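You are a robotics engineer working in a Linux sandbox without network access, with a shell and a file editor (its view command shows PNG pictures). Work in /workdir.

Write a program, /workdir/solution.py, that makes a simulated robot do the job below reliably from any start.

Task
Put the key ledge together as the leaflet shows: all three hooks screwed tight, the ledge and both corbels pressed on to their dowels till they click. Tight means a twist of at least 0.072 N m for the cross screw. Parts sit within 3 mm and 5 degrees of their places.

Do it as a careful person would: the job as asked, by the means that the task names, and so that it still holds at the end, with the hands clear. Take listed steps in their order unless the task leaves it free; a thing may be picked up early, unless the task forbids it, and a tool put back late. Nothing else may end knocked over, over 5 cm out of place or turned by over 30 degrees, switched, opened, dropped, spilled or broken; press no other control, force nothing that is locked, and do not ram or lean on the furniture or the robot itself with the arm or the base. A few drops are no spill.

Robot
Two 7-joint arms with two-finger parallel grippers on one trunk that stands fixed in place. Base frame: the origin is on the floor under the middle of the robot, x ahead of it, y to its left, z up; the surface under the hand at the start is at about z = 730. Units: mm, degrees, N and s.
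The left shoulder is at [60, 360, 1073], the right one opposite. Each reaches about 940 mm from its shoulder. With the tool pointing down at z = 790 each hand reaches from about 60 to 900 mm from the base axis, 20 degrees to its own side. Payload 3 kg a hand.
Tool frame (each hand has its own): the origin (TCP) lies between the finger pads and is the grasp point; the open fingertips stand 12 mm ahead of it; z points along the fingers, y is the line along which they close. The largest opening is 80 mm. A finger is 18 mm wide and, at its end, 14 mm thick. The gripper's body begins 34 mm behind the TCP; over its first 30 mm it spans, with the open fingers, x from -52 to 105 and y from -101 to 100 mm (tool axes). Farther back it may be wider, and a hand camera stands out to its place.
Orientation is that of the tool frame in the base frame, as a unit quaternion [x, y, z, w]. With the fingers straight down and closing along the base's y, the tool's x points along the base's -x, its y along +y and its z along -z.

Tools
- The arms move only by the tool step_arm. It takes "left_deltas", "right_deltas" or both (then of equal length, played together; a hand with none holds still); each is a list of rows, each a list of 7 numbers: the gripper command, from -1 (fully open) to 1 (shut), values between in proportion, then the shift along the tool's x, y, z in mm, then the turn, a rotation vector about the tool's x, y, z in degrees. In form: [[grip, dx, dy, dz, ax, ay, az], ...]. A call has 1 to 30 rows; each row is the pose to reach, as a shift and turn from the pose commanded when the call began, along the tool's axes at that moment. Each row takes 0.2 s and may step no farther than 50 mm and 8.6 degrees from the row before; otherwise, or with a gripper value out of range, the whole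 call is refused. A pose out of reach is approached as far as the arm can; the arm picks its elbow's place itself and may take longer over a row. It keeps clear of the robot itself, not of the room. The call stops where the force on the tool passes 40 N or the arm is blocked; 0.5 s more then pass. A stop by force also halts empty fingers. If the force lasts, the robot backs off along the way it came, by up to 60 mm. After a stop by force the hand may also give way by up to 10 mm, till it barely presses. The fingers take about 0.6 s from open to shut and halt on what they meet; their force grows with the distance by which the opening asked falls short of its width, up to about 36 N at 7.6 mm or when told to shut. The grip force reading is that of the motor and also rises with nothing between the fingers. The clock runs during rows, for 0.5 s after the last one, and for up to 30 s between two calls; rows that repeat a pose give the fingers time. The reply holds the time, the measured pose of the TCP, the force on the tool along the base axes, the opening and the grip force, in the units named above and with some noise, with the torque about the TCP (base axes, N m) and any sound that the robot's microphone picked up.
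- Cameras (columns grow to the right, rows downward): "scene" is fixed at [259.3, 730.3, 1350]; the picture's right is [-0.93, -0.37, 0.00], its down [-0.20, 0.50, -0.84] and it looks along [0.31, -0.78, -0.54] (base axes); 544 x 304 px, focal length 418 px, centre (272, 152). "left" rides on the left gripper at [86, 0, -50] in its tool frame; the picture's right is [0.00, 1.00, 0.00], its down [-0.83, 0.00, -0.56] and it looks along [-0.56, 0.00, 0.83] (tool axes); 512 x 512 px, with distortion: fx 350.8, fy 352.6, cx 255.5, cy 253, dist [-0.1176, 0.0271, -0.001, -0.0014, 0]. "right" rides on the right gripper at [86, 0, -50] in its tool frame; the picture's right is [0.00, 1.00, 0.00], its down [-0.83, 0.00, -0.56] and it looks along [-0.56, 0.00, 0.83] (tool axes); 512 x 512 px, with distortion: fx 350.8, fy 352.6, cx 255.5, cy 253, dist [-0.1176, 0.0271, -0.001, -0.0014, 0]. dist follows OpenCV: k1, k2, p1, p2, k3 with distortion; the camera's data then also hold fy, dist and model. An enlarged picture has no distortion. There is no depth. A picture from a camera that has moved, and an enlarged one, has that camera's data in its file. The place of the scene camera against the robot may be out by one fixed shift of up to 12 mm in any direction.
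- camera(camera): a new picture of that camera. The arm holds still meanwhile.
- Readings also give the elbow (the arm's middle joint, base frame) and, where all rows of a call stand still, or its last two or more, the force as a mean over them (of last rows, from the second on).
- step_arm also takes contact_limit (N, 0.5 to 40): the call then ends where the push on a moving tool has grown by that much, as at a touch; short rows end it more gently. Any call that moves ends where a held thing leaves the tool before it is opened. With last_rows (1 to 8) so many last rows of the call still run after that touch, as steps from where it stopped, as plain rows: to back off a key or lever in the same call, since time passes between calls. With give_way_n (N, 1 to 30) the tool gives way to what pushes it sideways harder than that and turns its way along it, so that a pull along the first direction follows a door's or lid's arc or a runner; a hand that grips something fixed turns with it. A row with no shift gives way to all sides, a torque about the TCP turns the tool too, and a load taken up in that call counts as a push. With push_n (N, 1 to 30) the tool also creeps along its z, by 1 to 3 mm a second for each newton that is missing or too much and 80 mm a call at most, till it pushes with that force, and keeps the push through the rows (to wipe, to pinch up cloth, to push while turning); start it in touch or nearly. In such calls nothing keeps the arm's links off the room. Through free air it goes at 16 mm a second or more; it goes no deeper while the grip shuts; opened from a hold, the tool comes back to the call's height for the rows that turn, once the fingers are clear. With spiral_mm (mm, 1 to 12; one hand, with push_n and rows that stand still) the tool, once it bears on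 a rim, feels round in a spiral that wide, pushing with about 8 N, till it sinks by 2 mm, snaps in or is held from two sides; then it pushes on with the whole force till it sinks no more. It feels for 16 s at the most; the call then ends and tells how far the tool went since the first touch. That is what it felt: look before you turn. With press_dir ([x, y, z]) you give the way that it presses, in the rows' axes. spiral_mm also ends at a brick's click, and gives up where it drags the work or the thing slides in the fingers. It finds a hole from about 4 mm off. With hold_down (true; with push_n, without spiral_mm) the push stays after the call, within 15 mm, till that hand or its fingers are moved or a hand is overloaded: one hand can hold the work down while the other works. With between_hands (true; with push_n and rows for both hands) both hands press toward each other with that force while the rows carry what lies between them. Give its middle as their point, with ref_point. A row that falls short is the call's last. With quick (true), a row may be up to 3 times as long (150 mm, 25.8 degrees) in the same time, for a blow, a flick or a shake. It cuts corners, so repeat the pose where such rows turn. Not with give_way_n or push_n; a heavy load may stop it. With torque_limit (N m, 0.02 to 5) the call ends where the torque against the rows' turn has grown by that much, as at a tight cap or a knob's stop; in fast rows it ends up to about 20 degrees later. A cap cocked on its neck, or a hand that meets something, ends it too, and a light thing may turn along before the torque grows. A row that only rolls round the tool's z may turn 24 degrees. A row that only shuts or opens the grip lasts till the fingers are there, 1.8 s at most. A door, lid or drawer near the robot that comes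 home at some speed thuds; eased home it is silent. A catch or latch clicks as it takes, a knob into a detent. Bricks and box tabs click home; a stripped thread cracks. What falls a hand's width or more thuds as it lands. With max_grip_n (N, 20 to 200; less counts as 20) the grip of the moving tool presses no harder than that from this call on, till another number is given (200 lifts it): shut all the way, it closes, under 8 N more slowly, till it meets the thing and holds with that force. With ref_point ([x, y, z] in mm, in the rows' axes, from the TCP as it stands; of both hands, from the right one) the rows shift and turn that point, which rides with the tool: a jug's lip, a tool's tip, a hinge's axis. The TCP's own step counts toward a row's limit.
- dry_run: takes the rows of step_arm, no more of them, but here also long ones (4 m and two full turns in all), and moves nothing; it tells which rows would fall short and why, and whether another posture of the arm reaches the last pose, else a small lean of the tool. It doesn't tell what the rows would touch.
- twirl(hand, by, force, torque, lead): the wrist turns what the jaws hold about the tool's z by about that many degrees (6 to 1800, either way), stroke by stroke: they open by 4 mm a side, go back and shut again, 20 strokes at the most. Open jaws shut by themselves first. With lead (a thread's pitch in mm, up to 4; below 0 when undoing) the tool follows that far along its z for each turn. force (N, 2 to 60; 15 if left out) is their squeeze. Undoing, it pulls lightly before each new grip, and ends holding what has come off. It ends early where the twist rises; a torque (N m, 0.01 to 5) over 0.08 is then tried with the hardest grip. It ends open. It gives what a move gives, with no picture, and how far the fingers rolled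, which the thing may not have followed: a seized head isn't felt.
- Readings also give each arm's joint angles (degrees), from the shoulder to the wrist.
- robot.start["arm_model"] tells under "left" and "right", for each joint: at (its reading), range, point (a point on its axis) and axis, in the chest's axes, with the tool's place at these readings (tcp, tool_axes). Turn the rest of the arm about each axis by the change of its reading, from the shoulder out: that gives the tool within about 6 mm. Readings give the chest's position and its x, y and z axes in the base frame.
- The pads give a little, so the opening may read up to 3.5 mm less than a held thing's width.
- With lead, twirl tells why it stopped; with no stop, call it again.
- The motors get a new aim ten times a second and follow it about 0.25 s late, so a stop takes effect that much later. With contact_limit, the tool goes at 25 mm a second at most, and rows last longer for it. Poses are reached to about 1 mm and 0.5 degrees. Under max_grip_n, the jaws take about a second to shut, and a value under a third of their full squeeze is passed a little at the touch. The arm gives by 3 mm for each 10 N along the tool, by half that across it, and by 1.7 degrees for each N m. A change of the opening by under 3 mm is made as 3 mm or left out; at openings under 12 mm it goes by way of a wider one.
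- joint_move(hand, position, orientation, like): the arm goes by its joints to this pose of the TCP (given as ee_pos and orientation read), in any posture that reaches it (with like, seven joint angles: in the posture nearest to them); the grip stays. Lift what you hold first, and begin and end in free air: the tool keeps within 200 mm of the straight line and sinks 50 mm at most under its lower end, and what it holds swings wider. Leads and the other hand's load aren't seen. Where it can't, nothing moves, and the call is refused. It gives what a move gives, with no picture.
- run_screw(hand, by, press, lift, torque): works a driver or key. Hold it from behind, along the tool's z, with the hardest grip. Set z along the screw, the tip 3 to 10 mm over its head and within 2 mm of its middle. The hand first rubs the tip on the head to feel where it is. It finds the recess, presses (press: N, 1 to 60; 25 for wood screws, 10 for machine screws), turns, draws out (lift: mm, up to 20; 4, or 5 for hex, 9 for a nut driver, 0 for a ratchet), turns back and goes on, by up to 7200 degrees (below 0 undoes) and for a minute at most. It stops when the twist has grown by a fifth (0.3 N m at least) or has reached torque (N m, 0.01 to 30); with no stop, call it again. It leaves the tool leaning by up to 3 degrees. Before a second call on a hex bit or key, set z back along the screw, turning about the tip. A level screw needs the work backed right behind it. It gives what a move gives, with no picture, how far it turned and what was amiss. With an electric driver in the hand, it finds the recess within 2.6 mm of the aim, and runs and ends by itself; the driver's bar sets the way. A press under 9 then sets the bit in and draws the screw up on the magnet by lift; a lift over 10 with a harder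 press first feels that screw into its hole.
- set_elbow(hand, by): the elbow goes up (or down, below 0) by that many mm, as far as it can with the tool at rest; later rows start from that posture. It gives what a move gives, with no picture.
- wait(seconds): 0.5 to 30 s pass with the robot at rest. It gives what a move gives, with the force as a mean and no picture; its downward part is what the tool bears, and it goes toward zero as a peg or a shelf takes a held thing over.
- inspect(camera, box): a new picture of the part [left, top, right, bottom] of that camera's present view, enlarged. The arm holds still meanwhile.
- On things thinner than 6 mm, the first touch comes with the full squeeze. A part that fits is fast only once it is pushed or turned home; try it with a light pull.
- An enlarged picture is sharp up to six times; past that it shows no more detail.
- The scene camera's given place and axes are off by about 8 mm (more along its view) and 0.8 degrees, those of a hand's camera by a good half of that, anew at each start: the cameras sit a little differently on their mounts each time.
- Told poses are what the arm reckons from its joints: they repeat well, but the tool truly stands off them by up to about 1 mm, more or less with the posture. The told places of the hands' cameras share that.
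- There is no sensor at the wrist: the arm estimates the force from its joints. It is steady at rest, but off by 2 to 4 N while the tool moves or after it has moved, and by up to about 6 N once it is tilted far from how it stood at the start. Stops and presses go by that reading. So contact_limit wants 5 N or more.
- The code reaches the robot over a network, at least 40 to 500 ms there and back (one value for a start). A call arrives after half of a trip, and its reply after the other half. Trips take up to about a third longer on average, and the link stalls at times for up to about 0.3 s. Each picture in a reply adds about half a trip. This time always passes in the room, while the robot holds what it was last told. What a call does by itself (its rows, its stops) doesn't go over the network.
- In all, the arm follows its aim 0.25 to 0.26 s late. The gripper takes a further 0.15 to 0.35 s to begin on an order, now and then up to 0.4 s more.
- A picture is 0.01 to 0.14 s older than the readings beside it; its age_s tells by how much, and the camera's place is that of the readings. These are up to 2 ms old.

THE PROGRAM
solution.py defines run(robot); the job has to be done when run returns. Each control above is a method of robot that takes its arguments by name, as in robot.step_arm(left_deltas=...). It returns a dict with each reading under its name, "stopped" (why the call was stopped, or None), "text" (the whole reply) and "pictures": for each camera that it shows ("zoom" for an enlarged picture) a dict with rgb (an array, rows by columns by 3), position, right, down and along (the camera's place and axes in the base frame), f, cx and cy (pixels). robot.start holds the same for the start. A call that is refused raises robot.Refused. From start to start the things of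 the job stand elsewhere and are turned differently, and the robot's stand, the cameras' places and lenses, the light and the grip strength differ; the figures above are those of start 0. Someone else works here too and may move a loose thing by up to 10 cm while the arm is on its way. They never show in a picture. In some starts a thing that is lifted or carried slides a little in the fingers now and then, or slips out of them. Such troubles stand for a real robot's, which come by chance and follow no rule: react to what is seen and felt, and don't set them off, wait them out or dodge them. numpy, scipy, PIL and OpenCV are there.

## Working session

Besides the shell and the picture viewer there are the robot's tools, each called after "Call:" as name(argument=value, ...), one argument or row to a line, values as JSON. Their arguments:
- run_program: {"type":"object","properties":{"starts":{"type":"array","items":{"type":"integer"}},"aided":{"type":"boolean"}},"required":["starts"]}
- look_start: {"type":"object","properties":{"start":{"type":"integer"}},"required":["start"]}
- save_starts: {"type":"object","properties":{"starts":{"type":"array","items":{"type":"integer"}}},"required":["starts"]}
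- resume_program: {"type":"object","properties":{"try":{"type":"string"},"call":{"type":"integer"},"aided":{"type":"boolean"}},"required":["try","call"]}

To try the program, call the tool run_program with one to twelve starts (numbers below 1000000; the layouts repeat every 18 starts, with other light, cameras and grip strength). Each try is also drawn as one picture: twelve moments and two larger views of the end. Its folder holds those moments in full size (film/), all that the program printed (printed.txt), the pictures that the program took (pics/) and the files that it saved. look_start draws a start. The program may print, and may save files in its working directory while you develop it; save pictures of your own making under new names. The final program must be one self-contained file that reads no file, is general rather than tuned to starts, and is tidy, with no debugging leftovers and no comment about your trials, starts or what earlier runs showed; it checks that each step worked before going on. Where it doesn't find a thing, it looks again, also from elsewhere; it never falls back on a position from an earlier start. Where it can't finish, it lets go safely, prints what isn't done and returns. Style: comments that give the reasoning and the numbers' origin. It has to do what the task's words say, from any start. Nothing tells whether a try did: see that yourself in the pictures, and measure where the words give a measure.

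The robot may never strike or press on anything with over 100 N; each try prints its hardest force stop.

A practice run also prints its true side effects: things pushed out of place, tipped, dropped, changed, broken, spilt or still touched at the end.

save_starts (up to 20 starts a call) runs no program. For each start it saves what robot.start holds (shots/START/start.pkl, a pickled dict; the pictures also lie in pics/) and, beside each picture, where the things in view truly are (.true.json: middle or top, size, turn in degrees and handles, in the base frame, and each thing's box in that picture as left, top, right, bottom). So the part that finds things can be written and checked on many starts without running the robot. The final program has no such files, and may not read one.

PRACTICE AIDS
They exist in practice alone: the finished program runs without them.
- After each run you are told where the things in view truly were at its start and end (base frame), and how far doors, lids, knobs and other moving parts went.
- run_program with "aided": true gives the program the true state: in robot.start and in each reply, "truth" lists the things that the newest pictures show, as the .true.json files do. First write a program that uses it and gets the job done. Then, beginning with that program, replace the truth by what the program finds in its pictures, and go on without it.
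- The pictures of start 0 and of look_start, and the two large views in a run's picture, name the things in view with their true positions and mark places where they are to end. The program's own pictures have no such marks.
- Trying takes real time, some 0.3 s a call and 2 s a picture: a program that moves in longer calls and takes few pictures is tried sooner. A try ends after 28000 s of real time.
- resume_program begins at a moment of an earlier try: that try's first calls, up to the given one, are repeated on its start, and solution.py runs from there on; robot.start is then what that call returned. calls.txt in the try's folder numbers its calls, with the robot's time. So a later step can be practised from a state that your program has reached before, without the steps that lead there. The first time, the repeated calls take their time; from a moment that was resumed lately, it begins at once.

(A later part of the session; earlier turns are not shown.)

```bash
cd /workdir; cat src/b_models.py src/c_view.py
```

```text
# --------------------------------------------------------------------- models
# All sizes are in mm and were measured on enlarged pictures of the kit.
# A part's frame has its origin under its middle, and the axes that the back
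# board has once the part is mounted: x toward the ledge, z up.

MAT_HEIGHT = 8          # the blue work board stands that much above the table
BOARD_TOP = 19
POCKET_DEPTH = 3
POCKETS = [(-24, y) for y in (95, 0, -95)]
HOOK_PLATE = 4
HOOK_HOLE = 13          # from the hook's middle, along its x
SCREW_SHANK, SCREW_LENGTH = 18, 22
DOWELS = [(x, side * y) for side in (1, -1) for x, y in ((-4, 172), (28, 172), (52, 120))]
DOWEL_HEIGHT = 12.5
CORBEL_SEATS = [(13, 172), (13, -172)]
LEDGE_SEAT = (52, 0)
LEDGE_HEIGHT = 68
DRIVER_BUTT, DRIVER_TIP = -105, 99  # along its z, from the handle's front
FINGERTIP = 12


def make_board():
    shape = Shape(4)
    shape.piece(box_corners((-60, 60), (-200, 200), (0, BOARD_TOP - POCKET_DEPTH)))
    shape.rectangle((-60, 60), (-200, 200), BOARD_TOP)
    for x, y in POCKETS:
        shape.rectangle((x - 24.6, x + 24.6), (y - 9.55, y + 9.55), BOARD_TOP - 0.6)  # below its chamfer
        for radius in (2.95, 4.7):  # the threaded brass insert
            shape.circle((x + HOOK_HOLE, y, BOARD_TOP - POCKET_DEPTH), radius)
    for x, y in DOWELS:
        shape.rod(np.array([x, y, BOARD_TOP]), [(0, 3.95), (DOWEL_HEIGHT - 1.5, 3.95), (DOWEL_HEIGHT, 2.4)])
    return shape


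def make_hook():
    outer = [(-15.6, 3.8), (-21.4, 11.4), (-23.5, 23.5), (-20.1, 34.6), (-10.4, 40.6), (-2.6, 39.6), (-1.1, 38.6)]
    inner = [(-10, 3.8), (-17, 13.5), (-18.7, 23), (-16, 31.7), (-9.6, 35.8), (-3.3, 34.9), (-1.5, 35.5)]
    tip = [(-0.6, 37)]
    shape = Shape(2)
    shape.block((-24, 24), (-9, 9), (0, HOOK_PLATE - 0.2))  # its edges are bevelled
    shape.circle((HOOK_HOLE, 0, HOOK_PLATE - 0.2), 3)
    shape.prism(outer + tip + inner[::-1], 6.95, blended=range(1, 14))
    for i in range(len(outer) - 1):
        shape.slab(outer[i:i + 2] + inner[i:i + 2] + tip * (i == 5), 6.95)
    return shape


def make_corbel():
    ogee = [(20, 54), (18, 46), (11, 37), (1, 32), (-13, 30), (-23, 26), (-30, 19)]
    shape = Shape(2.5)
    shape.prism([(-30, 0), (30, 0), (30, 54)] + ogee, 10, blended=range(4, 9))
    shape.slab([(-30, 0), (1, 0)] + ogee[3:], 10)
    for (x1, z1), (x0, z0) in zip(ogee[:3], ogee[1:4]):
        shape.slab([(x0, 0), (30, 0), (30, z1), (x1, z1), (x0, z0)], 10)
    return shape


def make_screw():
    shape = Shape(1.2)
    shape.rod(np.zeros(3), [(0, 1.8), (1, 2.5), (SCREW_SHANK, 2.5)])
    shape.rod(np.zeros(3), [(SCREW_SHANK, 4.47), (20.8, 4.47), (SCREW_LENGTH, 3.55)], sharp=(0, 1))
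    shape.circle((0, 0, SCREW_LENGTH), 2.87)  # the mouth of the recess
    return shape


def make_ledge():
    nose = [(8 * np.cos(a), LEDGE_HEIGHT - 8 + 8 * np.sin(a)) for a in np.radians(range(0, 181, 45))]
    shape = Shape(4)
    shape.prism([(-8, 0), (8, 0)] + nose, 210, blended=range(2, 7))
    shape.slab([(-8, 0), (8, 0)] + nose, 210)
    return shape


def make_driver():
    shape = Shape(3)
    shape.rod(np.zeros(3), [(DRIVER_BUTT, 4), (-103, 10), (-99, 14.8), (-93, 16.8), (-52, 16.6),
                            (-40, 15.7), (-25, 12.9)])
    shape.rod(np.zeros(3), [(-25, 12.7), (-8, 13.5), (-3, 12), (0, 8)])
    shape.rod(np.zeros(3), [(0, 2.7), (94, 2.7), (DRIVER_TIP, 0.6)])
    for z, radius in ((-25, 12.9), (85, 2.7)):  # where its colour changes
        shape.circle((0, 0, z), radius)
    return shape


def make_mat():
    """The blue work board with its strip and chocks; origin on its top, under the back board."""
    shape = Shape(5)
    shape.block((-160, 150), (-340, 340), (-MAT_HEIGHT, 0))
    shape.block((-135, -105), (-140, -10), (0, 9))
    for y in (-30, -75, -120):
        shape.circle((-120, y, 9), 2.7)
    for side in (1, -1):
        shape.block((-12, 2), (-290 + 16 * side, -290 + 24 * side), (0, 14))
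        for y in (-150, 150):
            shape.block((120 + 9.5 * side, 120 + 17.5 * side), (y - 15, y + 15), (0, 14))
    return shape


def make_finger(side):
    """A finger at an opening of zero, in the tool frame, with the outline of its black pad."""
    shape = Shape(1)
    shape.piece(box_corners((-8.7, 8.7), (0, 14 * side), (-6.4, FINGERTIP)))
    shape.piece(np.vstack([box_corners((-10.5, 10.5), (a * side, b * side), [z])
                           for a, b, z in ((8.3, 15, -6.4), (13, 26.5, -22), (13, 26.5, -34))]))
    return shape


def make_pad(side):
    """The edges of a black finger pad that its hand's camera sees, at an opening of zero."""
    shape = Shape(1)
    for a, b in (((8.7, 9.1, -5.4), (7.8, 9.55, 7.25)), ((7.7, 8.05, -6.4), (-7.7, 8.05, -6.4)),
                 ((-8.7, 1.5, -6.4), (-8.7, 7, -6.4)), ((7.8, 2.5, 9.25), (7.8, 11, 9.25))):
        shape.line(np.multiply(a, (1, side, 1)), np.multiply(b, (1, side, 1)))
    return shape


def make_palm():
    """The gripper's body, the box on its back, its camera and the wrist, in the tool frame."""
    shape = Shape()
    shape.piece(np.vstack([box_corners((-21, 21), (-101, 101), [-34]),
                           box_corners((-31, 31), (-104, 104), (-85, -105))]))
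    shape.piece(box_corners((-53, -28), (-17, 17), (-46, -86)))
    shape.slab([(96, -47), (110, -68), (88, -87), (30, -103), (30, -90), (73, -62)], 16)
    shape.piece(box_corners((-45, 45), (-100, 100), (-105, -150)))
    shape.piece(box_corners((-50, 50), (-50, 50), (-150, -285)))
    return shape


BOARD, HOOK, CORBEL, SCREW = make_board(), make_hook(), make_corbel(), make_screw()
LEDGE, DRIVER, MAT, PALM = make_ledge(), make_driver(), make_mat(), make_palm()
FINGERS = {side: make_finger(side) for side in (1, -1)}
PADS = {side: make_pad(side) for side in (1, -1)}


def fingers_at(tool, gap):
    return [(FINGERS[side], tool @ frame(side * gap / 2 * Y)) for side in (1, -1)]


# ------------------------------------------------------------------- pictures

EDGE_FLOOR = 2.5  # tone levels per pixel; grain and soft shadows stay below it


class View:
    """A hand camera's picture, with the pose of the tool that carried it."""

    def __init__(self, picture, tool, mount, gap):
        self.rgb = np.ascontiguousarray(picture['rgb'])
        self.tool, self.mount, self.gap = tool, mount, gap
        self.focal = np.array([picture['f'], picture.get('fy', picture['f'])], float)
        self.centre = np.array([picture['cx'], picture['cy']], float)
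        self.dist = np.array(picture.get('dist', np.zeros(5)), float)
        self.size = np.array(self.rgb.shape[1::-1])
        # On a root scale an edge in the shade counts nearly as much as a lit one.
        self.tones = cv2.GaussianBlur(16 * np.sqrt(self.rgb.astype(np.float32) + 4), (0, 0), 0.7)

    @property
    def pose(self):
        return self.tool @ self.mount

    @property
    def eye(self):
        return self.pose[:3, 3]

    @property
    def fingers(self):
        return fingers_at(self.tool, self.gap)

    def pixels(self, local):
        """Pixels of points given in the camera's frame."""
        x, y = (local[..., k] / np.maximum(local[..., 2], 1.0) for k in (0, 1))
        k1, k2, p1, p2, k3 = self.dist
        r2 = np.minimum(x * x + y * y, 2.0)
        radial = 1 + r2 * (k1 + r2 * (k2 + r2 * k3))
        bent = np.stack([x * radial + 2 * p1 * x * y + p2 * (r2 + 2 * x * x),
                         y * radial + p1 * (r2 + 2 * y * y) + 2 * p2 * x * y], axis=-1)
        return bent * self.focal + self.centre

    def project(self, points):
        return self.pixels(apply(inv(self.pose), points))

    def on_level(self, pixels, z):
        """The points at height z that these pixels show."""
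        K = np.array([[self.focal[0], 0, self.centre[0]], [0, self.focal[1], self.centre[1]], [0, 0, 1]])
        flat = cv2.undistortPoints(np.array(pixels, float).reshape(-1, 1, 2), K, self.dist)[:, 0]
        rays = np.c_[flat, np.ones(len(flat))] @ self.pose[:3, :3].T
        return self.eye + rays * ((z - self.eye[2]) / np.minimum(rays[:, 2], -1e-3))[:, None]

    def scale(self, point):
        """Pixels per mm at a point."""
        return self.focal[0] / max(apply(inv(self.pose), point)[2], 20.0)

    def inside(self, pixels, margin=2):
        return np.all((pixels >= margin) & (pixels <= self.size - 1 - margin), axis=-1)

    @staticmethod
    def sample(image, pixels):
        pixels = pixels.astype(np.float32)
        return cv2.remap(image, pixels[..., 0], pixels[..., 1], cv2.INTER_LINEAR,
                         borderMode=cv2.BORDER_REPLICATE)

    def visible(self, shape, pose, others=(), camera=None):
        """The shape's lines (in its own frame) that this picture should show."""
        camera = self.pose if camera is None else camera
        eye = camera[:3, 3]
        points, tangents = shape.lines(apply(inv(pose), eye))
        keep = self.inside(self.pixels(apply(inv(camera) @ pose, points)), 4)
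        points, tangents = points[keep], tangents[keep]
        for other, place in others:
            if len(points):
                keep = ~other.hides(apply(inv(place), eye), apply(inv(place) @ pose, points))
                points, tangents = points[keep], tangents[keep]
        return points, tangents

    def edges(self, at, run, reach):
        """For lines through the pixels at, along run: the offset to the best edge within
        reach (pixels) across each, the direction across, and that edge's strength."""
        across = run[:, ::-1] * (1, -1)
        steps = np.arange(-np.ceil(reach) - 2, np.ceil(reach) + 3)
        probe = at[:, None] + steps[:, None] * across[:, None]
        tones = sum(self.sample(self.tones, probe + k * run[:, None]) for k in (-1.5, 0, 1.5)) / 3
        rise = np.linalg.norm(tones[:, 2:] - tones[:, :-2], axis=2) / 2
        peak = (rise[:, 1:-1] >= rise[:, :-2]) & (rise[:, 1:-1] >= rise[:, 2:])
        near = np.exp(-0.5 * (steps[2:-2] / (0.6 * reach)) ** 2)
        worth = peak * near * rise[:, 1:-1] / (rise[:, 1:-1] + 8)
        i, k = np.arange(len(at)), worth.argmax(axis=1)
        a, b, c = rise[i, k], rise[i, k + 1], rise[i, k + 2]
        offset = steps[k + 2] + np.clip(0.5 * (a - c) / np.minimum(a - 2 * b + c, -1e-6), -0.5, 0.5)
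        return offset, across, b * (worth[i, k] > 0)


def fit(sights, slack, reaches):
    """Finds the parameters x that lay models' lines on the edges in pictures.

    Each sight is (view, shape, place, others): place(x) gives the poses of the
    shape and of the camera, others are solids that may hide it. slack is how far
    from zero each parameter may be expected; reaches are the search widths in mm,
    wide to narrow. Gives x and, per sight, the lines that found an edge and all lines."""
    x, stiff = np.zeros(len(slack)), 1 / np.asarray(slack, float) ** 2
    for reach_mm in reaches:
        H, g, tally = np.diag(stiff), -stiff * x, np.zeros((len(sights), 2))
        for n, (view, shape, place, others) in enumerate(sights):
            pose, camera = place(x)
            points, tangents = view.visible(shape, pose, others, camera)
            if len(points) < 4:
                continue
            seen = inv(camera) @ pose
            local = apply(seen, points)
            scale = view.focal[0] / max(np.median(local[:, 2]), 20.0)
            reach = max(reach_mm * scale, 1.8)
            at = view.pixels(local)
            run = unit(view.pixels(apply(seen, points + 0.2 * tangents)) - at)
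            miss, across, strength = view.edges(at, run, reach)
            J = np.zeros((len(at), len(x)))
            for k, step in enumerate(0.01 * np.eye(len(x))):
                pose_k, camera_k = place(x + step)
                moved = view.pixels(apply(inv(camera_k) @ pose_k, points)) - at
                J[:, k] = np.sum(moved * across, axis=1) / 0.01
            sure = np.clip((strength - 0.6 * EDGE_FLOOR) / (2 * EDGE_FLOOR), 0, 1)
            # Neighbouring points err alike, hence no less than 1.5 pixels each.
            weight = sure / (1 + (miss / (0.4 * reach)) ** 2) / max(1.5, 0.3 * reach) ** 2
            H += J.T @ (J * weight[:, None])
            g += J.T @ (miss * weight)
            tally[n] = np.sum((strength > EDGE_FLOOR) & (np.abs(miss) < max(1.0, 0.4 * scale))), len(at)
        x = x + np.linalg.solve(H, g)
    return x, tally


def refine(views, shape, pose, slack, reaches, others=(), about=None):
    """The shape's pose fitted to the views, and the share of its lines that found an edge.

    slack (mm and degrees) is along and about the axes of the frame about;
    by default those are the base axes through the shape's middle."""
    if about is None:
        about = frame(apply(pose, shape.corners.mean(axis=0)))
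    rest = inv(about) @ pose
    sights = [(view, shape, lambda x, camera=view.pose: (about @ nudge(x) @ rest, camera),
               view.fingers + list(others)) for view in views]
    x, tally = fit(sights, slack, reaches)
    return about @ nudge(x) @ rest, tally[:, 0].sum() / max(tally[:, 1].sum(), 12)
```

```bash
cd /workdir; cat src/d_hand.py dev/rec.py dev/mk.sh dev/ecommon.py
```

```text
# ---------------------------------------------------------------------- hands

DOWN = np.diag([-1.0, 1, -1])  # fingers straight down, closing along the base's y
ROW_MM, ROW_DEGREES, CALL_ROWS = 45, 8, 30


class Trouble(Exception):
    """A step didn't go as planned."""


def upright(yaw, lean=0):
    """The tool pointing down, turned about the vertical; a lean above 0 swings its camera up."""
    return rot(Z, yaw) @ rot(Y, lean) @ DOWN


def attitude(R):
    """A tool orientation as a swing (rotation vector) away from straight down, after a yaw."""
    swing = unit(np.cross(-Z, R[:3, 2])) * angle(-Z, R[:3, 2])
    return swing, heading(-nudge(np.r_[0, 0, 0, -swing])[:3, :3] @ R[:3, 0])


def told_camera(picture):
    axes = np.array([picture['right'], picture['down'], picture['along']], float).T
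    return frame(picture['position'], Rotation.from_matrix(axes).as_matrix())


class Hand:
    """One arm with its gripper and camera."""

    def __init__(self, robot, name, readings):
        self.robot, self.name, self.readings = robot, name, readings
        self.side = 1 if name == 'left' else -1
        model = robot.start['arm_model'][name]
        self.shoulder = np.add(robot.start['chest position'], model['point'][0])
        self.aim = self.pose  # the pose last commanded
        self.grip = -1.0
        self.told_mount = inv(self.pose) @ told_camera(robot.start['pictures'][name])
        self.mount = self.told_mount.copy()
        self.lens = self.view_of(robot.start['pictures'][name])

    def read(self, what):
        return np.array(self.readings[f'{self.name}_{what}'], float)

    @property
    def pose(self):
        return frame(self.read('ee_pos'), Rotation.from_quat(self.read('orientation')).as_matrix())

    @property
    def gap(self):
        return float(self.read('finger_gap'))

    def call(self, control, **arguments):
        reply = getattr(self.robot, control)(**arguments)
        self.readings.update(reply)
        return reply

    # ---- planning

    def stretch(self, pose):
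        """Shoulder to wrist for a tool pose. The wrist is 207 mm behind the TCP and
        88 mm beside the tool's axis; the arm gives out at 719 mm."""
        way = pose[:3, 3] - 207 * pose[:3, 2] - self.shoulder
        along = way @ pose[:3, 2]
        return np.hypot(along, np.linalg.norm(way - along * pose[:3, 2]) - 88)

    def inward(self, pose):
        return -self.side * heading(pose[:3, 3] - self.shoulder)

    def roll(self, pose, near=-45):
        """About what the last joint (range -209 to 119) reads at a tool pose."""
        return near + wrap(self.side * attitude(pose)[1] + self.inward(pose) - near)

    def path(self, start, goal, step_mm, step_degrees, roll=None):
        """Poses on a straight line to goal; the yaw goes the way round that the wrist can."""
        (swing0, _), (swing1, _) = attitude(start), attitude(goal)
        roll0 = self.roll(start) if roll is None else self.roll(start, roll)
        roll1 = self.roll(goal, roll0 if turn_between(start, goal) < 20 else -45)
        yaw0, yaw1 = self.side * (roll0 - self.inward(start)), self.side * (roll1 - self.inward(goal))
        turn = np.linalg.norm(swing1 - swing0) + abs(yaw1 - yaw0)
        shift = goal[:3, 3] - start[:3, 3]
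        n = max(1, int(np.ceil(max(np.linalg.norm(shift) / step_mm, turn / step_degrees))))
        return [nudge(np.r_[start[:3, 3] + t * shift, swing0 + t * (swing1 - swing0)])
                @ frame(R=upright(yaw0 + t * (yaw1 - yaw0))) for t in np.arange(1, n + 1) / n]

    def rows(self, poses):
        steps = [inv(self.aim) @ pose for pose in poses]
        return [[self.grip] + step[:3, 3].tolist() + turn_vector(step).tolist() for step in steps]

    def can_reach(self, *goals):
        """Whether the arm can go from where it is through these poses."""
        if max(map(self.stretch, goals)) > 716:
            return False
        poses, roll = [self.aim], self.read('joint angles')[6]
        for goal in goals:
            poses += self.path(poses[-1], goal, 400, 45, roll)
            roll = None
        try:
            text = self.robot.dry_run(**{self.name + '_deltas': self.rows(poses[1:])})['text']
        except self.robot.Refused:
            return False
        return 'fall short' not in text

    # ---- moving

    def play(self, poses, **options):
        """Plays the poses as rows; ends at the first call that stops or falls short."""
        for i in range(0, len(poses), CALL_ROWS):
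            batch = poses[i:i + CALL_ROWS]
            reply = self.call('step_arm', **{self.name + '_deltas': self.rows(batch)}, **options)
            reply['short'] = 'out of reach' in reply['text']
            if reply['stopped'] or reply['short'] or 'push_n' in options or 'give_way_n' in options:
                self.aim = self.pose
                break
            self.aim = batch[-1]
        return reply

    def rebase(self):
        """In free air the arm stands within 1 mm and 0.5 degrees of its aim; if it
        doesn't, the aim was changed by a stop or a push and is taken from the readings."""
        if (np.linalg.norm(self.aim[:3, 3] - self.pose[:3, 3]) > 1.0
                or turn_between(self.aim, self.pose) > 0.5):
            self.aim = self.pose

    def move(self, *goals, step=ROW_MM, turn=ROW_DEGREES, settle=2):
        """Goes through the goals in free air. Repeated last rows let the arm come to rest."""
        poses, roll = [self.aim], self.read('joint angles')[6]
        for goal in goals:
            poses += self.path(poses[-1], goal, step, turn, roll) + [goal]
            roll = None
        reply = self.play(poses[1:] + poses[-1:] * (settle - 1))
        if reply['stopped'] or reply['short']:
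            raise Trouble(f"the {self.name} arm didn't get there ({reply['stopped'] or 'out of reach'})")
        self.rebase()

    def trim(self, goal, within=0.35, tries=6):
        """The joints stick and then jump by up to a millimetre; small corrections
        are repeated till the hand happens to stand over its goal."""
        for _ in range(tries):
            miss = (goal[:3, 3] - self.pose[:3, 3]) * (1, 1, 0)
            if np.linalg.norm(miss) < within:
                break
            self.play([shifted(self.aim, 0.7 * miss)] * 3)

    def touch(self, way, limit, step=2):
        """Goes along a vector (base frame) till it meets something; tells whether it did."""
        n = int(np.ceil(np.linalg.norm(way) / step))
        poses = [shifted(self.aim, way * k / n) for k in range(1, n + 1)]
        return bool(self.play(poses, contact_limit=limit)['stopped'])

    def open(self, gap=80):
        self.grip = float(np.clip(1 - gap / 40, -1, 1))
        self.play([self.aim] * 2)

    def shut(self):
        self.grip = 1.0
        self.play([self.aim] * 5)
        return self.gap

    # ---- looking

    def view_of(self, picture):
        # The camera's axes are told to four places and the tool's to three.
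        R = told_camera(picture)[:3, :3] @ self.told_mount[:3, :3].T
        return View(picture, frame(self.read('ee_pos'), R), self.mount, self.gap)

    def picture(self):
        return self.view_of(self.call('camera', camera=self.name)['pictures'][self.name])

    def zoom(self, points, margin=8):
        """An enlarged picture of the points (base frame), with a margin in mm."""
        local = apply(inv(self.pose @ self.mount), points)
        pixels = self.lens.pixels(local)
        low, high = pixels.min(axis=0), pixels.max(axis=0)
        half = (high - low).max() / 2 + margin * self.lens.focal[0] / max(local[:, 2].mean(), 20)
        half = np.clip(half, self.lens.size.min() / 12, self.lens.size.min() / 2)  # sharp up to six times
        middle = np.clip((low + high) / 2, half, self.lens.size - half)
        box = [int(round(v)) for v in np.r_[middle - half, middle + half]]
        return self.view_of(self.call('inspect', camera=self.name, box=box)['pictures']['zoom'])

    def viewpoint(self, target, distance, R):
        """The tool pose that has the camera look at target from that distance."""
        camera = frame(R=R) @ self.mount
        return frame(np.asarray(target) - distance * camera[:3, 2] - camera[:3, 3], R)


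# ---- dev only
import pickle, time, traceback, os
np.set_printoptions(suppress=True, precision=2, linewidth=170)
LOG = []
REPLAY = None  # (tape file, calls)
def log(*a):
    LOG.append(' '.join(str(x) for x in a))
class Recorder:
    def __init__(s, robot):
        s.robot, s.start, s.Refused, s.tape, s.old = robot, robot.start, robot.Refused, [], []
        if REPLAY:
            s.start, old = pickle.load(open(REPLAY[0], 'rb')); s.old = old[:REPLAY[1]]
        s.truth = s.start.get('truth'); s.t = 0
    def __getattr__(s, name):
        def f(**kw):
            n = len(s.tape)
            if n < len(s.old) and s.old[n][0] != name:
                if name in ('step_arm', 'dry_run'):
                    log('replay: extra', name, n); return dict([r for m, k, r in s.tape if m == name and not isinstance(r, str)][-1])
                while n < len(s.old) and s.old[n][0] in ('step_arm', 'dry_run'): log('replay: skipped', n + 1); s.tape.append(s.old[n]); n += 1
            if n < len(s.old):
                if s.old[n][0] != name: raise RuntimeError(f'replay differs at {n+1}: {s.old[n][0]} vs {name}')
                r = s.old[n][2]
                if isinstance(r, str): s.tape.append(s.old[n]); raise s.Refused(r)
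                if n + 1 == len(s.old): log('---- live from here')
            else:
                try: r = getattr(s.robot, name)(**kw)
                except s.robot.Refused as e:
                    s.tape.append((name, kw, str(e))); log('REFUSED', name, e); raise
            s.tape.append((name, kw, r))
            if r.get('truth'): s.truth = r['truth']
            s.t = r.get('time') or s.t
            extra = [l for l in r['text'].split('\n') if not l.startswith(('time:', 'left_', 'right_', 'chest ', 'truth', 'taken')) and 'joints allow' not in l and 'every row is in reach' not in l and 'cy of its own' not in l]
            if extra and name not in ('camera', 'inspect'): log(f'  [{len(s.tape)} {name} t={r.get("time")}]', ' | '.join(extra)[:500].replace("; the commanded pose now lies on the row's line, as far along as the tool got", ''))
            return dict(r)
        return f
def dump(name, view, items, others=()):
    im = np.ascontiguousarray(view.rgb[:, :, ::-1]).copy()
    for shape, pose in items:
        p, t = view.visible(shape, pose, view.fingers + list(others))
        if len(p):
            for u in view.project(apply(pose, p)):
                cv2.circle(im, (int(round(u[0] * 16)), int(round(u[1] * 16))), 12, (0, 255, 0), -1, cv2.LINE_AA, 4)
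    dump.n = getattr(dump, 'n', 0) + 1
    cv2.imwrite(f'd{dump.n:03d}_{name}.jpg', im)
def recorded(main):
    def run(robot):
        rec = Recorder(robot)
        try: main(rec)
        except Exception: log(traceback.format_exc()); print(traceback.format_exc()[-200:])
        open('log.txt', 'w').write('\n'.join(LOG) + '\n')
        pickle.dump((rec.start, rec.tape), open('tape.pkl', 'wb'))
    return run
#!/bin/bash
cd /workdir; cat src/a_geom.py src/b_models.py src/c_view.py src/d_hand.py dev/rec.py "$@" > solution.py; python3 -c "import solution"
def truth_pose(t):
    T=frame(t['centre'],rot(Z,t['yaw']+90)); return T@frame((0,0,-t['size'][2]/2))
def calibrate(hand, board):
    views=[]
    for yaw,lean,d,y in ((0,25,300,80),(-80,0,190,110),(70,0,190,110),(0,0,190,80)):
        hand.move(hand.viewpoint(apply(board,(-10,hand.side*y,19)),d,upright(hand.side*yaw,lean)),settle=3)
        views.append(hand.picture())
    m0=hand.mount
    place=lambda v:(lambda x:(frame(x[6:9])@board@frame(R=rot(Z,x[9])),v.tool@m0@nudge(x)))
    x,t=fit([(v,BOARD,place(v),v.fingers) for v in views],[5,5,8,1,1,1,5,5,2,1],[10,10,8,6,4,3,2,1,1])
    log(hand.name,'BA',x,t[:,0]/t[:,1])
    board=place(views[0])(x)[0]; m0=m0@nudge(x)
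    hand.mount=m0
    hand.open(24); fv=[hand.zoom(apply(hand.pose,box_corners((-9,9),(-24,24),(-6,12))),2)]
    hand.open(70); fv+=[hand.zoom(apply(hand.pose,box_corners((-9,9),sorted((35*s,49*s)),(-6,12))),4) for s in (1,-1)]
    pad=lambda v,s:(lambda x:(frame(s*v.gap/2*Y),m0@nudge(x)))
    x,t=fit([(v,BOARD,place(v),v.fingers) for v in views]+[(v,PADS[s],pad(v,s),()) for v in fv for s in (1,-1)],[3,3,3,.5,.5,.5,3,3,3,1],[2,2,1.5,1,.7,.5,.4,.3])
    log(hand.name,'joint',x,t[:,0]/np.maximum(t[:,1],1))
    board=place(views[0])(x)[0]; hand.mount=m0@nudge(x); log(' board',board[:3,3],'mount',hand.mount[:3,3])
    for v in views:
        v.mount=hand.mount; b,s=refine([v],BOARD,board,[2,2,2,.3,.3,.5],[1.5,1,.7,.5]); log('  view',b[:3,3],turn_vector(b),round(s,2))
    return board
def local_board(hand,board,others=(),name='board'):
    v=hand.picture(); b,s=refine([v],BOARD,board,[1.5,1.5,1.5,.1,.1,.2],[2,1.5,1,.7,.5],others,about=frame(hand.pose[:3,3]))
    log(' local board',b[:3,3],turn_vector(b),round(s,2)); return b,v
def in_hand(hand,shape,rel,slack=(2,.3,2,.5,3,.5)):
    v=hand.zoom(apply(hand.pose@rel,shape.corners),5)
    p,s=refine([v],shape,v.tool@rel,slack,[2,1.5,1,.7,.5,.4,.3],about=v.tool)
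    new=inv(v.tool)@p; d=new@inv(rel); log(' in hand',d[:3,3],turn_vector(d),round(s,2)); dump('held',v,[(shape,p)]); return new
```

```bash
cd /workdir; cat dev/e3.py dev/e5.py dev/dv.py dev/tp.py dev/mont.py
```

```text
def tr(robot,name): return [(t['centre'],t['yaw'],t['tilt']) for t in robot.truth if t['name']==name]
def in_hand(hand,shape,rel,slack=(2,.3,2,.5,3,.5),starts=((0,0,0,0,0,0),)):
    v=hand.zoom(apply(hand.pose@rel,shape.corners),7)
    p,s=max((refine([v],shape,v.tool@nudge(d)@rel,slack,[2.5,2,1.5,1,.7,.5,.4,.3],about=v.tool) for d in starts),key=lambda r:r[1])
    new=inv(v.tool)@p; d=new@inv(rel); log(' in hand',d[:3,3],turn_vector(d),round(s,2)); dump('held',v,[(shape,p)]); return new
def pick(hand,shape,pose,grasp,width,free=(4,4,1,.5,.5,3)):
    G=pose@grasp
    hand.open(width+20); hand.move(frame([*hand.aim[:2,3],880],hand.aim[:3,:3]),shifted(G,Z*(880-G[2,3])),shifted(G,65*Z),settle=3)
    v=hand.zoom(apply(pose,shape.corners),10)
    p,s=refine([v],shape,pose,free,[4,3,2,1.5,1,.7,.5]); log(' seen',p[:3,3]-pose[:3,3],turn_vector(p@inv(pose)),round(s,2)); dump('seen',v,[(shape,p)])
    G=p@grasp; hand.move(shifted(G,30*Z),G,step=15); log(' gap',hand.shut(),hand.read('force'),hand.read('finger_force'))
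    rel=inv(hand.pose)@p; hand.move(shifted(G,Z*(850-G[2,3])),step=20); return rel
def place_hook(robot,L,board,pose,k,spot):
    seat=frame(POCKETS[k]+(BOARD_TOP-POCKET_DEPTH,))
    g=frame(spot,upright(180))
    if abs(L.roll(pose@g)+45)>155: g=frame(spot,upright(0))
    rel=pick(L,HOOK,pose,g,14)
    L.move(shifted(board@seat@inv(rel),60*Z),shifted(board@seat@inv(rel),14*Z),settle=3)
    rel=in_hand(L,HOOK,rel,starts=[(0,0,0,0,a,0) for a in (-5,0,5)]); log('  true',tr(robot,'key hook')); b,v=local_board(L,board,[(HOOK,L.pose@rel)])
    G=b@seat@inv(rel); L.move(shifted(G,7*Z)); L.trim(G); log('  miss',L.pose[:3,3]-G[:3,3],turn_vector(inv(G)@L.pose))
    hit=L.touch(-9*Z,5,0.7); L.call('wait',seconds=0.5); log('hook down',hit,L.pose[:3,3]-G[:3,3],L.read('force'))
    L.open(34); L.move(shifted(L.aim,50*Z),step=20,settle=3)
    b,v=local_board(L,board,[(HOOK,b@seat)]); v=L.zoom(apply(b@seat,HOOK.corners))
    p,s=refine([v],HOOK,b@seat,[2,2,2,3,3,3],[3,2,1.5,1,.7,.5]); d=inv(b@seat)@p; log('hook at',d[:3,3],turn_vector(d),round(s,2),tr(robot,'key hook')); dump('placed',v,[(HOOK,p)])
    for _ in range(3):
        if d[2,3]<0.6 and np.linalg.norm(turn_vector(d)[:2])<1.5: break
        G=frame(apply(p,spot),(b@seat@g)[:3,:3]); L.move(G,step=15); L.shut(); miss=apply(p,(0,0,0))-apply(b@seat,(0,0,0)); miss[2]=0
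        G=shifted(L.pose,-miss+0.5*Z); L.move(shifted(L.aim,-miss+0.5*Z)); L.trim(G); log(' moved',L.pose[:3,3]-G[:3,3],L.read('force')); L.open(34); L.move(shifted(L.aim,50*Z),step=20,settle=3)
        v=L.zoom(apply(b@seat,HOOK.corners)); p,s=refine([v],HOOK,b@seat,[2,2,2,3,3,3],[3,2,1.5,1,.7,.5]); d=inv(b@seat)@p; log('hook at',d[:3,3],turn_vector(d),round(s,2),tr(robot,'key hook'))
def place_screw(robot,L,board,pose,k):
    hole=frame((POCKETS[k][0]+13,POCKETS[k][1],20))
    rel=pick(L,SCREW,pose,frame((0,0,19.5+8),upright(-90)),9,(4,4,1,.1,.1,.1))
    Rm=upright(-180); G=frame(apply(board@hole,(0,0,0))-Rm@rel[:3,3],Rm)
    L.move(shifted(G,60*Z),shifted(G,10*Z),settle=3)
    rel=in_hand(L,SCREW,rel,(2,.3,.5,.5,3,.01)); hk=board@frame(POCKETS[k]+(16,))
    v=L.zoom(apply(hk,box_corners((0,24),(-9,9),(0,4))),6); p,s=refine([v],HOOK,hk,[2,2,.7,.2,.2,1],[2,1.5,1,.7,.5,.4],[(SCREW,v.tool@rel)]); log(' hook seen',(inv(hk)@p)[:3,3],round(s,2)); dump('hole',v,[(HOOK,p)])
    G=frame(apply(p,(13,0,4))-Rm@rel[:3,3],Rm); L.move(shifted(G,3*Z)); L.trim(G); log('  miss',L.pose[:3,3]-G[:3,3])
    L.zoom(apply(L.pose@rel,SCREW.corners))
    hit=L.touch(-18*Z,5,0.7); L.call('wait',seconds=0.5); log('screw down',hit,L.pose[:3,3]-G[:3,3],L.read('force'),len(robot.tape))
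    v=L.zoom(apply(L.pose@rel,SCREW.corners)); dump('in',v,[]); log(tr(robot,'cross screw'))
    return rel,G
def main(robot):
    rd=dict(robot.start); L,R=Hand(robot,'left',rd),Hand(robot,'right',rd)
    T=robot.truth; get=lambda n:[t for t in T if t['name']==n]
    b0=frame(get('back board')[0]['centre'][:2]+[738])
    R.move(frame((400,-430,1030),DOWN))
    board=calibrate(L,b0)
    pv=[]
    for yaw,lean in ((0,0),(-90,0),(0,25)):
        L.move(L.viewpoint(apply(board,(-20,95,19)),170,upright(yaw,lean)),settle=4); pv.append(L.zoom(apply(board,box_corners((-49,1),(85,105),[19])),3))
    pickle.dump(([v.__dict__ for v in pv],board),open('views.pkl','wb'))
    hooks=[truth_pose(t) for t in get('key hook') if t['tilt']==0]
    for k,(pose,spot) in enumerate(zip(hooks[:1],((-15,0,17),(-12,0,38)))): place_hook(robot,L,board,pose,k,spot)
    pose=truth_pose(max(get('cross screw'),key=lambda t:t['centre'][1])); pose=frame([*pose[:2,3],board[2,3]])
    rel,G=place_screw(robot,L,board,pose,0)
    if 'after' in globals(): after(robot,L,R,board,rel,G)
run=recorded(main)
def after(robot,L,R,board,rel,G):
    def st(): return [x for x in tr(robot,'cross screw') if abs(x[0][0]-634)<8],[x for x in tr(robot,'key hook') if abs(x[0][0]-621)<8],tr(robot,'back board')
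    L.open(16); L.move(shifted(L.aim,70*Z),frame((450,330,950),upright(-90)))
    calibrate(R,board)
    drv=frame(apply(board,(-2,-290,16)),rot(Y,90))
    front=frame((0,0,-38),np.array([Z,Y,-X]).T)@frame(R=rot(X,180))
    front=inv(drv)@frame(apply(drv,(0,0,-38)),upright(180))
    for tries in range(4):
        R.open(60); R.move(frame([*apply(drv,(0,0,-38))[:2],950 if not tries else 870],upright(180)),shifted(drv@front,110*Z),settle=3)
        v=R.zoom(apply(drv,DRIVER.corners)); p,s=refine([v],DRIVER,drv,[4,4,1,.01,1,2],[4,3,2,1.5,1,.7,.5],[(MAT,board)]); log('driver',p[:3,3],p[:3,2],s); dump('drv',v,[(DRIVER,p)])
        G=frame(apply(p,(0,0,-38)),upright(heading(p[:3,2])+180)); R.move(shifted(G,40*Z),G,step=20); log('gap',R.shut()); relR=inv(R.pose)@p
        try:
            if not tries: R.move(shifted(G,110*Z),step=20)
            else:
                for h in (10,30,60,110): R.move(shifted(G,h*Z),step=20); log(h,R.gap,tr(robot,'cross screwdriver'))
            break
        except Trouble as e: log(e)
    H=frame((540,-80,890),upright(90,-45)); R.move(H,settle=3); log(tr(robot,'cross screwdriver'))
    d=R.pose@relR; 
    def axial(d): 
        z=d[:3,2]; y=unit(np.cross(z,R.pose[:3,2])); return frame(apply(d,(0,0,-80)),np.array([np.cross(y,z),y,z]).T)
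    A=axial(d); L.open(60); L.move(A@frame((0,0,-150)),A@frame((0,0,-70)),settle=3)
    v=L.zoom(apply(d,DRIVER.corners)); v2=R.picture(); p,s=refine([v,v2],DRIVER,d,[3,3,3,2,2,2],[4,3,2,1.5,1,.7,.5],R_parts(R)); log('handover',p[:3,3]-d[:3,3],angle(p[:3,2],d[:3,2]),s); dump('drv',v,[(DRIVER,p)]); dump('drv',v2,[(DRIVER,p)])
    A=axial(p); L.move(A@frame((0,0,-40)),A,step=15); log('gap',L.shut(),L.read('force'),R.read('force')); relL=inv(L.pose)@p
    R.open(60); R.move(R.aim@frame((0,0,-80)),frame((450,-330,950),upright(90))); log(len(robot.tape))
    head=apply(board,(-11,95,19+1+5+4))
    G=frame(head-upright(-180)@apply(relL,(0,0,99)),upright(-180))
    L.move(frame(L.aim[:3,3]+(0,40,110),upright(-90)),shifted(G,70*Z),shifted(G,25*Z),settle=3)
    v=L.zoom(apply(L.pose@relL,DRIVER.corners[DRIVER.corners[:,2]>-30]))
    p,s=refine([v],DRIVER,v.tool@relL,[2,1,2,1,2,.01],[4,3,2,1.5,1,.7,.5],about=v.tool); new=inv(v.tool)@p; log('in hand',apply(relL,(0,0,99)),apply(new,(0,0,99)),new[:3,2],s); dump('drv',v,[(DRIVER,p)]); relL=new
    tip=apply(v.tool@relL,(0,0,99)); v=L.zoom(np.array([tip,head-10*Z]),10); sc=frame(head-22*Z)
    p,s=refine([v],SCREW,sc,[2,2,.5,.1,.1,.01],[2,1.5,1,.7,.5,.3],[(HOOK,board@frame((-24,95,16))),(BOARD,board)]); log('head',apply(p,(0,0,22)),s,st()); dump('tip',v,[(DRIVER,v.tool@relL),(SCREW,p)])
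    G=frame(apply(p,(0,0,22+5))-upright(-180)@apply(relL,(0,0,99)),upright(-180)); L.move(G,step=10); L.trim(G); log(len(robot.tape))
    dump('tip',L.zoom(np.array([head+5*Z,head-10*Z]),8),[])
    if 'after2' in globals(): after2(robot,L,R,board,relL,head,st)
def R_parts(R): return fingers_at(R.pose,R.gap)+[(PALM,R.pose)]
def after2(robot,L,R,board,relL,head,st):
    for k in range(3):
        r=L.call('run_screw',hand='left',by=7200,press=10,lift=4,torque=0.2); L.aim=L.pose; log(L.pose[:3,3],attitude(L.pose),L.read('force'),L.read('torque'),robot.t)
        dump('tip',L.zoom(np.array([head+5*Z,head-10*Z]),8),[]); log(st())
        if 'minute' not in r['text'] and k: break
    relL=relL@frame((0,0,-10)); tip=apply(relL,(0,0,99))
    def reset(z):
        L.move(shifted(L.aim,12*Z),step=6)
        G=frame(np.r_[head[:2]+(-0.5,0),z]-upright(-180)@tip,upright(-180)); L.move(shifted(G,6*Z),turn=20); L.move(G,step=5); L.trim(G)
        dump('tip',L.zoom(np.array([head+5*Z,head-10*Z]),8),[])
    for k,tq in enumerate((0.2,0.2,0.3,0.5)):
        reset(768); t0=robot.t
        r=L.call('run_screw',hand='left',by=7200,press=10,lift=4,torque=tq); L.aim=L.pose; log(tq,L.pose[:3,3],attitude(L.pose),L.read('force'),L.read('torque'),robot.t-t0)
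        dump('tip',L.zoom(np.array([head+5*Z,head-10*Z]),8),[]); log(st(),len(robot.tape))
import sys, json, glob, os, pickle
import numpy as np, cv2
np.set_printoptions(suppress=True, precision=2, linewidth=170)
for f in sorted(glob.glob('/workdir/src/[a-z]_*.py')): exec(compile(open(f).read(),f,'exec'))
def mkview(d):
    v=View.__new__(View); v.__dict__.update(d); return v
def overlay(view, items, k=1, others=(), r=12):
    im=cv2.resize(view.rgb,None,fx=k,fy=k,interpolation=cv2.INTER_CUBIC)[:,:,::-1].copy()
    for shape,pose in items:
        p,t=view.visible(shape,pose,others)
        if len(p):
            for u in (view.project(apply(pose,p))+0.5)*k-0.5:
                cv2.circle(im,(int(round(u[0]*16)),int(round(u[1]*16))),r,(0,255,0),-1,cv2.LINE_AA,4)
    return im
def sheet(ims,n,out='dev/m.png',scale=1):
    h=max(i.shape[0] for i in ims); w=max(i.shape[1] for i in ims)
    W=np.zeros((h*((len(ims)+n-1)//n),w*n,3),np.uint8)
    for k,i in enumerate(ims): W[h*(k//n):h*(k//n)+i.shape[0],w*(k%n):w*(k%n)+i.shape[1]]=i
    if scale!=1: W=cv2.resize(W,None,fx=scale,fy=scale,interpolation=cv2.INTER_AREA)
    cv2.imwrite('/workdir/'+out,W)
def shapefit(groups, make, s0, sslack, reaches, perview=(0.5,0.05), pslack=(5,5,5,5,5,5)):
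    """groups: [(views, pose)]; fits shape parameters, a pose per group and a small camera error per view."""
    from scipy.spatial import cKDTree
    views=[(v,g) for g,(vs,_) in enumerate(groups) for v in vs]
    ns,nx=len(s0),6*len(groups); n=ns+nx+6*len(views)
    z=np.r_[s0,np.zeros(n-ns)].astype(float); z0=z.copy()
    stiff=1/np.r_[sslack,np.tile(pslack,len(groups)),np.tile([perview[0]]*3+[perview[1]]*3,len(views))]**2
    for reach_mm in reaches:
        H=np.diag(stiff); g=stiff*(z0-z); hits=tot=0; rs=[]; out=[]
        shapes=[make(z[:ns])]+[make(z[:ns]+d) for d in 0.01*np.eye(ns)]
        for vi,(view,gi) in enumerate(views):
            o=ns+nx+6*vi; q0=ns+6*gi
            st=lambda z:(groups[gi][1]@nudge(z[q0:q0+6]),view.pose@nudge(z[o:o+6]))
            pose,cam=st(z); seen=inv(cam)@pose; out.append((view,view.pose@seen))
            p,t=view.visible(shapes[0],pose,view.fingers,cam)
            if len(p)<4: continue
            loc=apply(seen,p); sc=view.focal[0]/np.median(loc[:,2]); reach=max(reach_mm*sc,1.8)
            at=view.pixels(loc); run=unit(view.pixels(apply(seen,p+.2*t))-at)
            miss,ac,stg=view.edges(at,run,reach)
            J=np.zeros((len(p),n)); eye=apply(inv(pose),cam[:3,3])
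            for k in range(ns):
                q,_=shapes[k+1].lines(eye); d,i=cKDTree(q).query(p)
                J[:,k]=((view.pixels(apply(seen,q[i]))-at)*ac).sum(1)/0.01*(d<0.05)
            for k in list(range(q0,q0+6))+list(range(o,o+6)):
                zz=z.copy(); zz[k]+=0.01; pk,ck=st(zz)
                J[:,k]=((view.pixels(apply(inv(ck)@pk,p))-at)*ac).sum(1)/0.01
            wt=np.clip((stg-0.6*EDGE_FLOOR)/(2*EDGE_FLOOR),0,1)/(1+(miss/(0.4*reach))**2)/max(1.0,0.3*reach)**2
            H+=J.T@(J*wt[:,None]); g+=J.T@(miss*wt); hits+=((stg>EDGE_FLOOR)&(abs(miss)<1.2)).sum(); tot+=len(p); rs+=list(abs(miss[stg>EDGE_FLOOR]))
        z+=np.linalg.solve(H,g)
    print('share',round(hits/tot,2),'median px',round(np.median(rs),2))
    return z[:ns],[groups[k][1]@nudge(z[ns+6*k:ns+6*k+6]) for k in range(len(groups))],out,np.sqrt(np.diag(np.linalg.inv(H)))[:ns]
import pickle,sys
s,t=pickle.load(open(f'/workdir/runs/{sys.argv[1]}/tape.pkl','rb'))
a,b=int(sys.argv[2]),int(sys.argv[3]); h=sys.argv[4]; names=sys.argv[5:]
for i,(n,k,r) in enumerate(t):
    if a<=i+1<=b and not isinstance(r,str) and h+'_ee_pos' in r:
        print(i+1,n,r['time'],r[h+'_ee_pos'],r[h+'_orientation'],'gap',r[h+'_finger_gap'],r[h+'_finger_force'],'F',r[h+'_force'],'T',r[h+'_torque'],[(x['centre'],x['yaw'],x['tilt']) for x in r.get('truth',[]) if any(m in x['name'] and ('driver' in m or 'driver' not in x['name']) for m in names) and sum((p-q)**2 for p,q in zip(x['centre'],r[h+'_ee_pos']))<(250 if 'driver' in names else 70)**2])
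import sys
from PIL import Image, ImageDraw
out=sys.argv[1]; n=int(sys.argv[2]); fs=sys.argv[3:]
rot=False
if fs[0]=='-r': rot=True; fs=fs[1:]
ims=[Image.open(f).convert('RGB') for f in fs]
if rot: ims=[i.rotate(180) for i in ims]
w=max(i.width for i in ims); h=max(i.height for i in ims)
W=Image.new('RGB',(w*n,h*((len(ims)+n-1)//n)))
d=ImageDraw.Draw(W)
for k,i in enumerate(ims):
    W.paste(i,(w*(k%n),h*(k//n))); d.text((w*(k%n)+3,h*(k//n)+3),fs[k].split('/')[-1],fill=(255,0,255))
W.save(out)
```

View /workdir/start0/pics/000_scene.png

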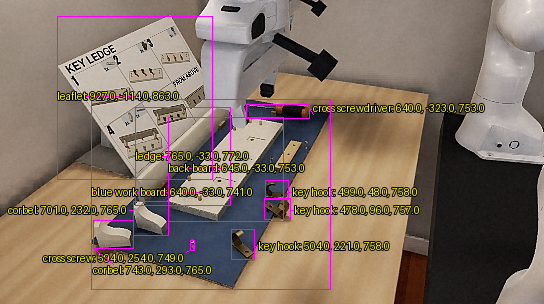

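```bash
cd /workdir; cat runs/017_start0/log.txt | tail -40; ls runs/017_start0 shots/0 shots/0/pics; cat shots/0/pics/000_left.true.json | head -c 2500; cat dev/e6.py dev/lst.py
```

```text
  [123 run_screw t=257.8] turned: 786.0
[632.3  62.4 936.9] (array([ 1.43,  1.24, -0.  ]), np.float64(131.9469868426416)) [-1.3 -0.8 -2. ] [-0.03 -0.09 -0.14] 257.8
([([634.0, 61.0, 754.0], 27.0, 0)], [([621.0, 61.0, 774.0], -90.0, 0)], [([645.0, -34.0, 753.0], -90.0, 0)])
  [125 run_screw t=306.6] stops so far: 1, the hardest at 40 N | stopped: the force on the tool passed its limit at 40 N (the readings are from after the stop); the commanded pose is now the measured one | turned: 817.0
[633.6  60.  929.8] (array([ 2.24, -1.53,  0.  ]), np.float64(55.949459840575265)) [-0.4 -0.3  2.5] [-0.01 -0.05 -0.13] 306.6
---- live from here
([([633.0, 61.0, 752.0], -46.0, 0)], [([621.0, 61.0, 774.0], -90.0, 0)], [([645.0, -34.0, 753.0], -90.0, 0)])
REFUSED step_arm row 1 steps farther than a row can; nothing moved
Traceback (most recent call last):
  File "solution.py", line 695, in run
    try: main(rec)
         ~~~~^^^^^
  File "solution.py", line 784, in main
    if 'after' in globals(): after(robot,L,R,board,rel,G)
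                             ~~~~~^^^^^^^^^^^^^^^^^^^^^^^
  File "solution.py", line 820, in after
    if 'after2' in globals(): after2(robot,L,R,board,relL,head,st)
                              ~~~~~~^^^^^^^^^^^^^^^^^^^^^^^^^^^^^^
  File "solution.py", line 833, in after2
    reset(768); t0=robot.t
    ~~~~~^^^^^
  File "solution.py", line 830, in reset
    G=frame(np.r_[head[:2]+(-0.5,0),z]-upright(-180)@tip,upright(-180)); L.move(shifted(G,6*Z),turn=20); L.move(G,step=5); L.trim(G)
                                                                         ~~~~~~^^^^^^^^^^^^^^^^^^^^^^^^
  File "solution.py", line 591, in move
    reply = self.play(poses[1:] + poses[-1:] * (settle - 1))
  File "solution.py", line 570, in play
    reply = self.call('step_arm', **{self.name + '_deltas': self.rows(batch)}, **options)
  File "solution.py", line 514, in call
    reply = getattr(self.robot, control)(**arguments)
  File "solution.py", line 673, in f
    try: r = getattr(s.robot, name)(**kw)
             ~~~~~~~~~~~~~~~~~~~~~~^^^^^^
Refused: row 1 steps farther than a row can; nothing moved

runs/017_start0:
calls.txt
d001_seen.jpg
d002_held.jpg
d003_placed.jpg
d004_seen.jpg
d005_held.jpg
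d006_hole.jpg
d007_in.jpg
d008_drv.jpg
d009_drv.jpg
d010_drv.jpg
d011_drv.jpg
d012_drv.jpg
d013_tip.jpg
d014_tip.jpg
d015_tip.jpg
d016_tip.jpg
film
film.png
log.txt
pics
printed.txt
solution.py
tape.pkl
views.pkl

shots/0:
pics
start.pkl

shots/0/pics:
000_left.json
000_left.png
000_left.true.json
000_right.json
000_right.png
000_right.true.json
000_scene.json
000_scene.png
000_scene.true.json
{"time_s": 0.0, "things": [{"name": "key hook", "centre": [478.0, 96.0, 757.0], "size": [18.0, 48.0, 40.0], "yaw": -98.0, "tilt": 20, "foot_top_z": [730.0, 784.0], "box": [95, 114, 125, 163]}, {"name": "key hook", "centre": [504.0, 221.0, 758.0], "size": [18.0, 48.0, 40.0], "yaw": 64.0, "tilt": 0, "foot_top_z": [738.0, 778.0], "box": [214, 133, 246, 186]}, {"name": "key hook", "centre": [499.0, 48.0, 758.0], "size": [18.0, 48.0, 40.0], "yaw": 105.0, "tilt": 0, "foot_top_z": [738.0, 778.0], "box": [58, 131, 96, 183]}, {"name": "cross screw", "centre": [594.0, 254.0, 749.0], "size": [9.0, 9.0, 22.0], "yaw": -179.0, "tilt": 0, "foot_top_z": [738.0, 760.0], "box": [255, 225, 263, 238]}, {"name": "ledge", "centre": [765.0, -33.0, 772.0], "size": [420.0, 16.0, 68.0], "yaw": -90.0, "tilt": 0, "foot_top_z": [738.0, 806.0], "box": [-19, 315, 208, 361]}, {"name": "cross screw", "centre": [554.0, -62.0, 749.0], "size": [9.0, 9.0, 22.0], "yaw": 174.0, "tilt": 0, "foot_top_z": [738.0, 760.0], "box": [-6, 197, 9, 209]}, {"name": "corbel", "centre": [701.0, 232.0, 765.0], "size": [20.0, 60.0, 54.0], "yaw": -90.0, "tilt": 0, "foot_top_z": [738.0, 792.0], "box": [234, 275, 250, 335]}, {"name": "corbel", "centre": [743.0, 293.0, 765.0], "size": [20.0, 60.0, 54.0], "yaw": -65.0, "tilt": 0, "foot_top_z": [738.0, 792.0], "box": [270, 298, 301, 356]}, {"name": "cross screw", "centre": [494.0, -161.0, 749.0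], "size": [9.0, 9.0, 22.0], "yaw": -174.0, "tilt": 0, "foot_top_z": [738.0, 760.0]}, {"name": "cross screwdriver", "centre": [640.0, -323.0, 753.0], "size": [204.0, 34.0, 31.0], "yaw": 0.0, "tilt": 0, "foot_top_z": [738.0, 769.0], "handles": [[584.0, -323.0, 753.0]]}, {"name": "back board", "centre": [645.0, -33.0, 753.0], "size": [400.0, 120.0, 31.0], "yaw": -90.0, "tilt": 0, "foot_top_z": [738.0, 769.0], "box": [-20, 219, 198, 305]}, {"name": "blue work board", "centre": [640.0, -33.0, 741.0], "size": [680.0, 310.0, 22.0], "yaw": -90.0, "tilt": 0, "foot_top_z": [730.0, 752.0], "box": [-18, 136, 308, 337]}, {"name": "leaflet", "centre": [927.0, -114.0, 863.0], "size": [420.0, 193.0, 265.0], "yaw": -92.0, "tilt": 0, "foot_top_z": [730.0, 995.0], "box": [-17, 353, 180, 527]}]}def main(robot):
    rd=dict(robot.start); L,R=Hand(robot,'left',rd),Hand(robot,'right',rd)
    T=robot.truth; get=lambda n:[t for t in T if t['name']==n]
    b0=frame(get('back board')[0]['centre'][:2]+[738])
    L.move(frame((400,430,1030),DOWN))
    board=calibrate(R,b0)
    drv=frame(apply(board,(-2,-290,15)),rot(Y,90)); V=[]
    for z,size,poses in ((-52,60,((0,30,230),(90,30,230),(90,-25,260),(-90,-25,260),(0,-30,280),(180,-20,260))),(92,10,((0,30,170),(90,-25,220),(90,30,170)))):
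        for yaw,lean,d in poses:
            c=apply(drv,(0,0,z)); G=R.viewpoint(c,d,upright(yaw,lean))
            if G[2,3]<800 or R.stretch(G)>712: log('skip',yaw,lean,G[2,3]); continue
            R.move(frame([*R.aim[:2,3],max(880,R.aim[2,3])],R.aim[:3,:3]),frame([*G[:2,3],max(880,G[2,3])],G[:3,:3]),G,settle=4)
            V.append(R.zoom(apply(drv,[(0,0,z-size),(0,0,z+size)]),18 if size>20 else 3))
    pickle.dump(([v.__dict__ for v in V],board,drv),open('views.pkl','wb'))
run=recorded(main)
import json,glob,pickle,sys
for s in map(int,sys.argv[1:]):
    seen={}
    for c in ['scene','left','right']:
        d=json.load(open(f'shots/{s}/pics/000_{c}.true.json'))
        for t in d['things']:
            seen[(t['name'],tuple(t['centre']))]=t
    b=[t for t in seen.values() if t['name']=='back board'][0]
    p=pickle.load(open(f'shots/{s}/start.pkl','rb'))
    print('---',s,'board',b['centre'],b['yaw'],'L',p['left_ee_pos'],'R',p['right_ee_pos'], 'scene',p['pictures']['scene']['position'])
    o=''
    for k in sorted(seen):
        t=seen[k]
        if t['name']=='back board': continue
        c=t['centre']
        o+=f"{t['name'].split()[-1]}({c[0]-b['centre'][0]:.0f},{c[1]-b['centre'][1]:.0f},{c[2]:.0f} y{t['yaw']:.0f}"+(f" t{t['tilt']}" if t['tilt'] else '')+") "
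    print(o)
```

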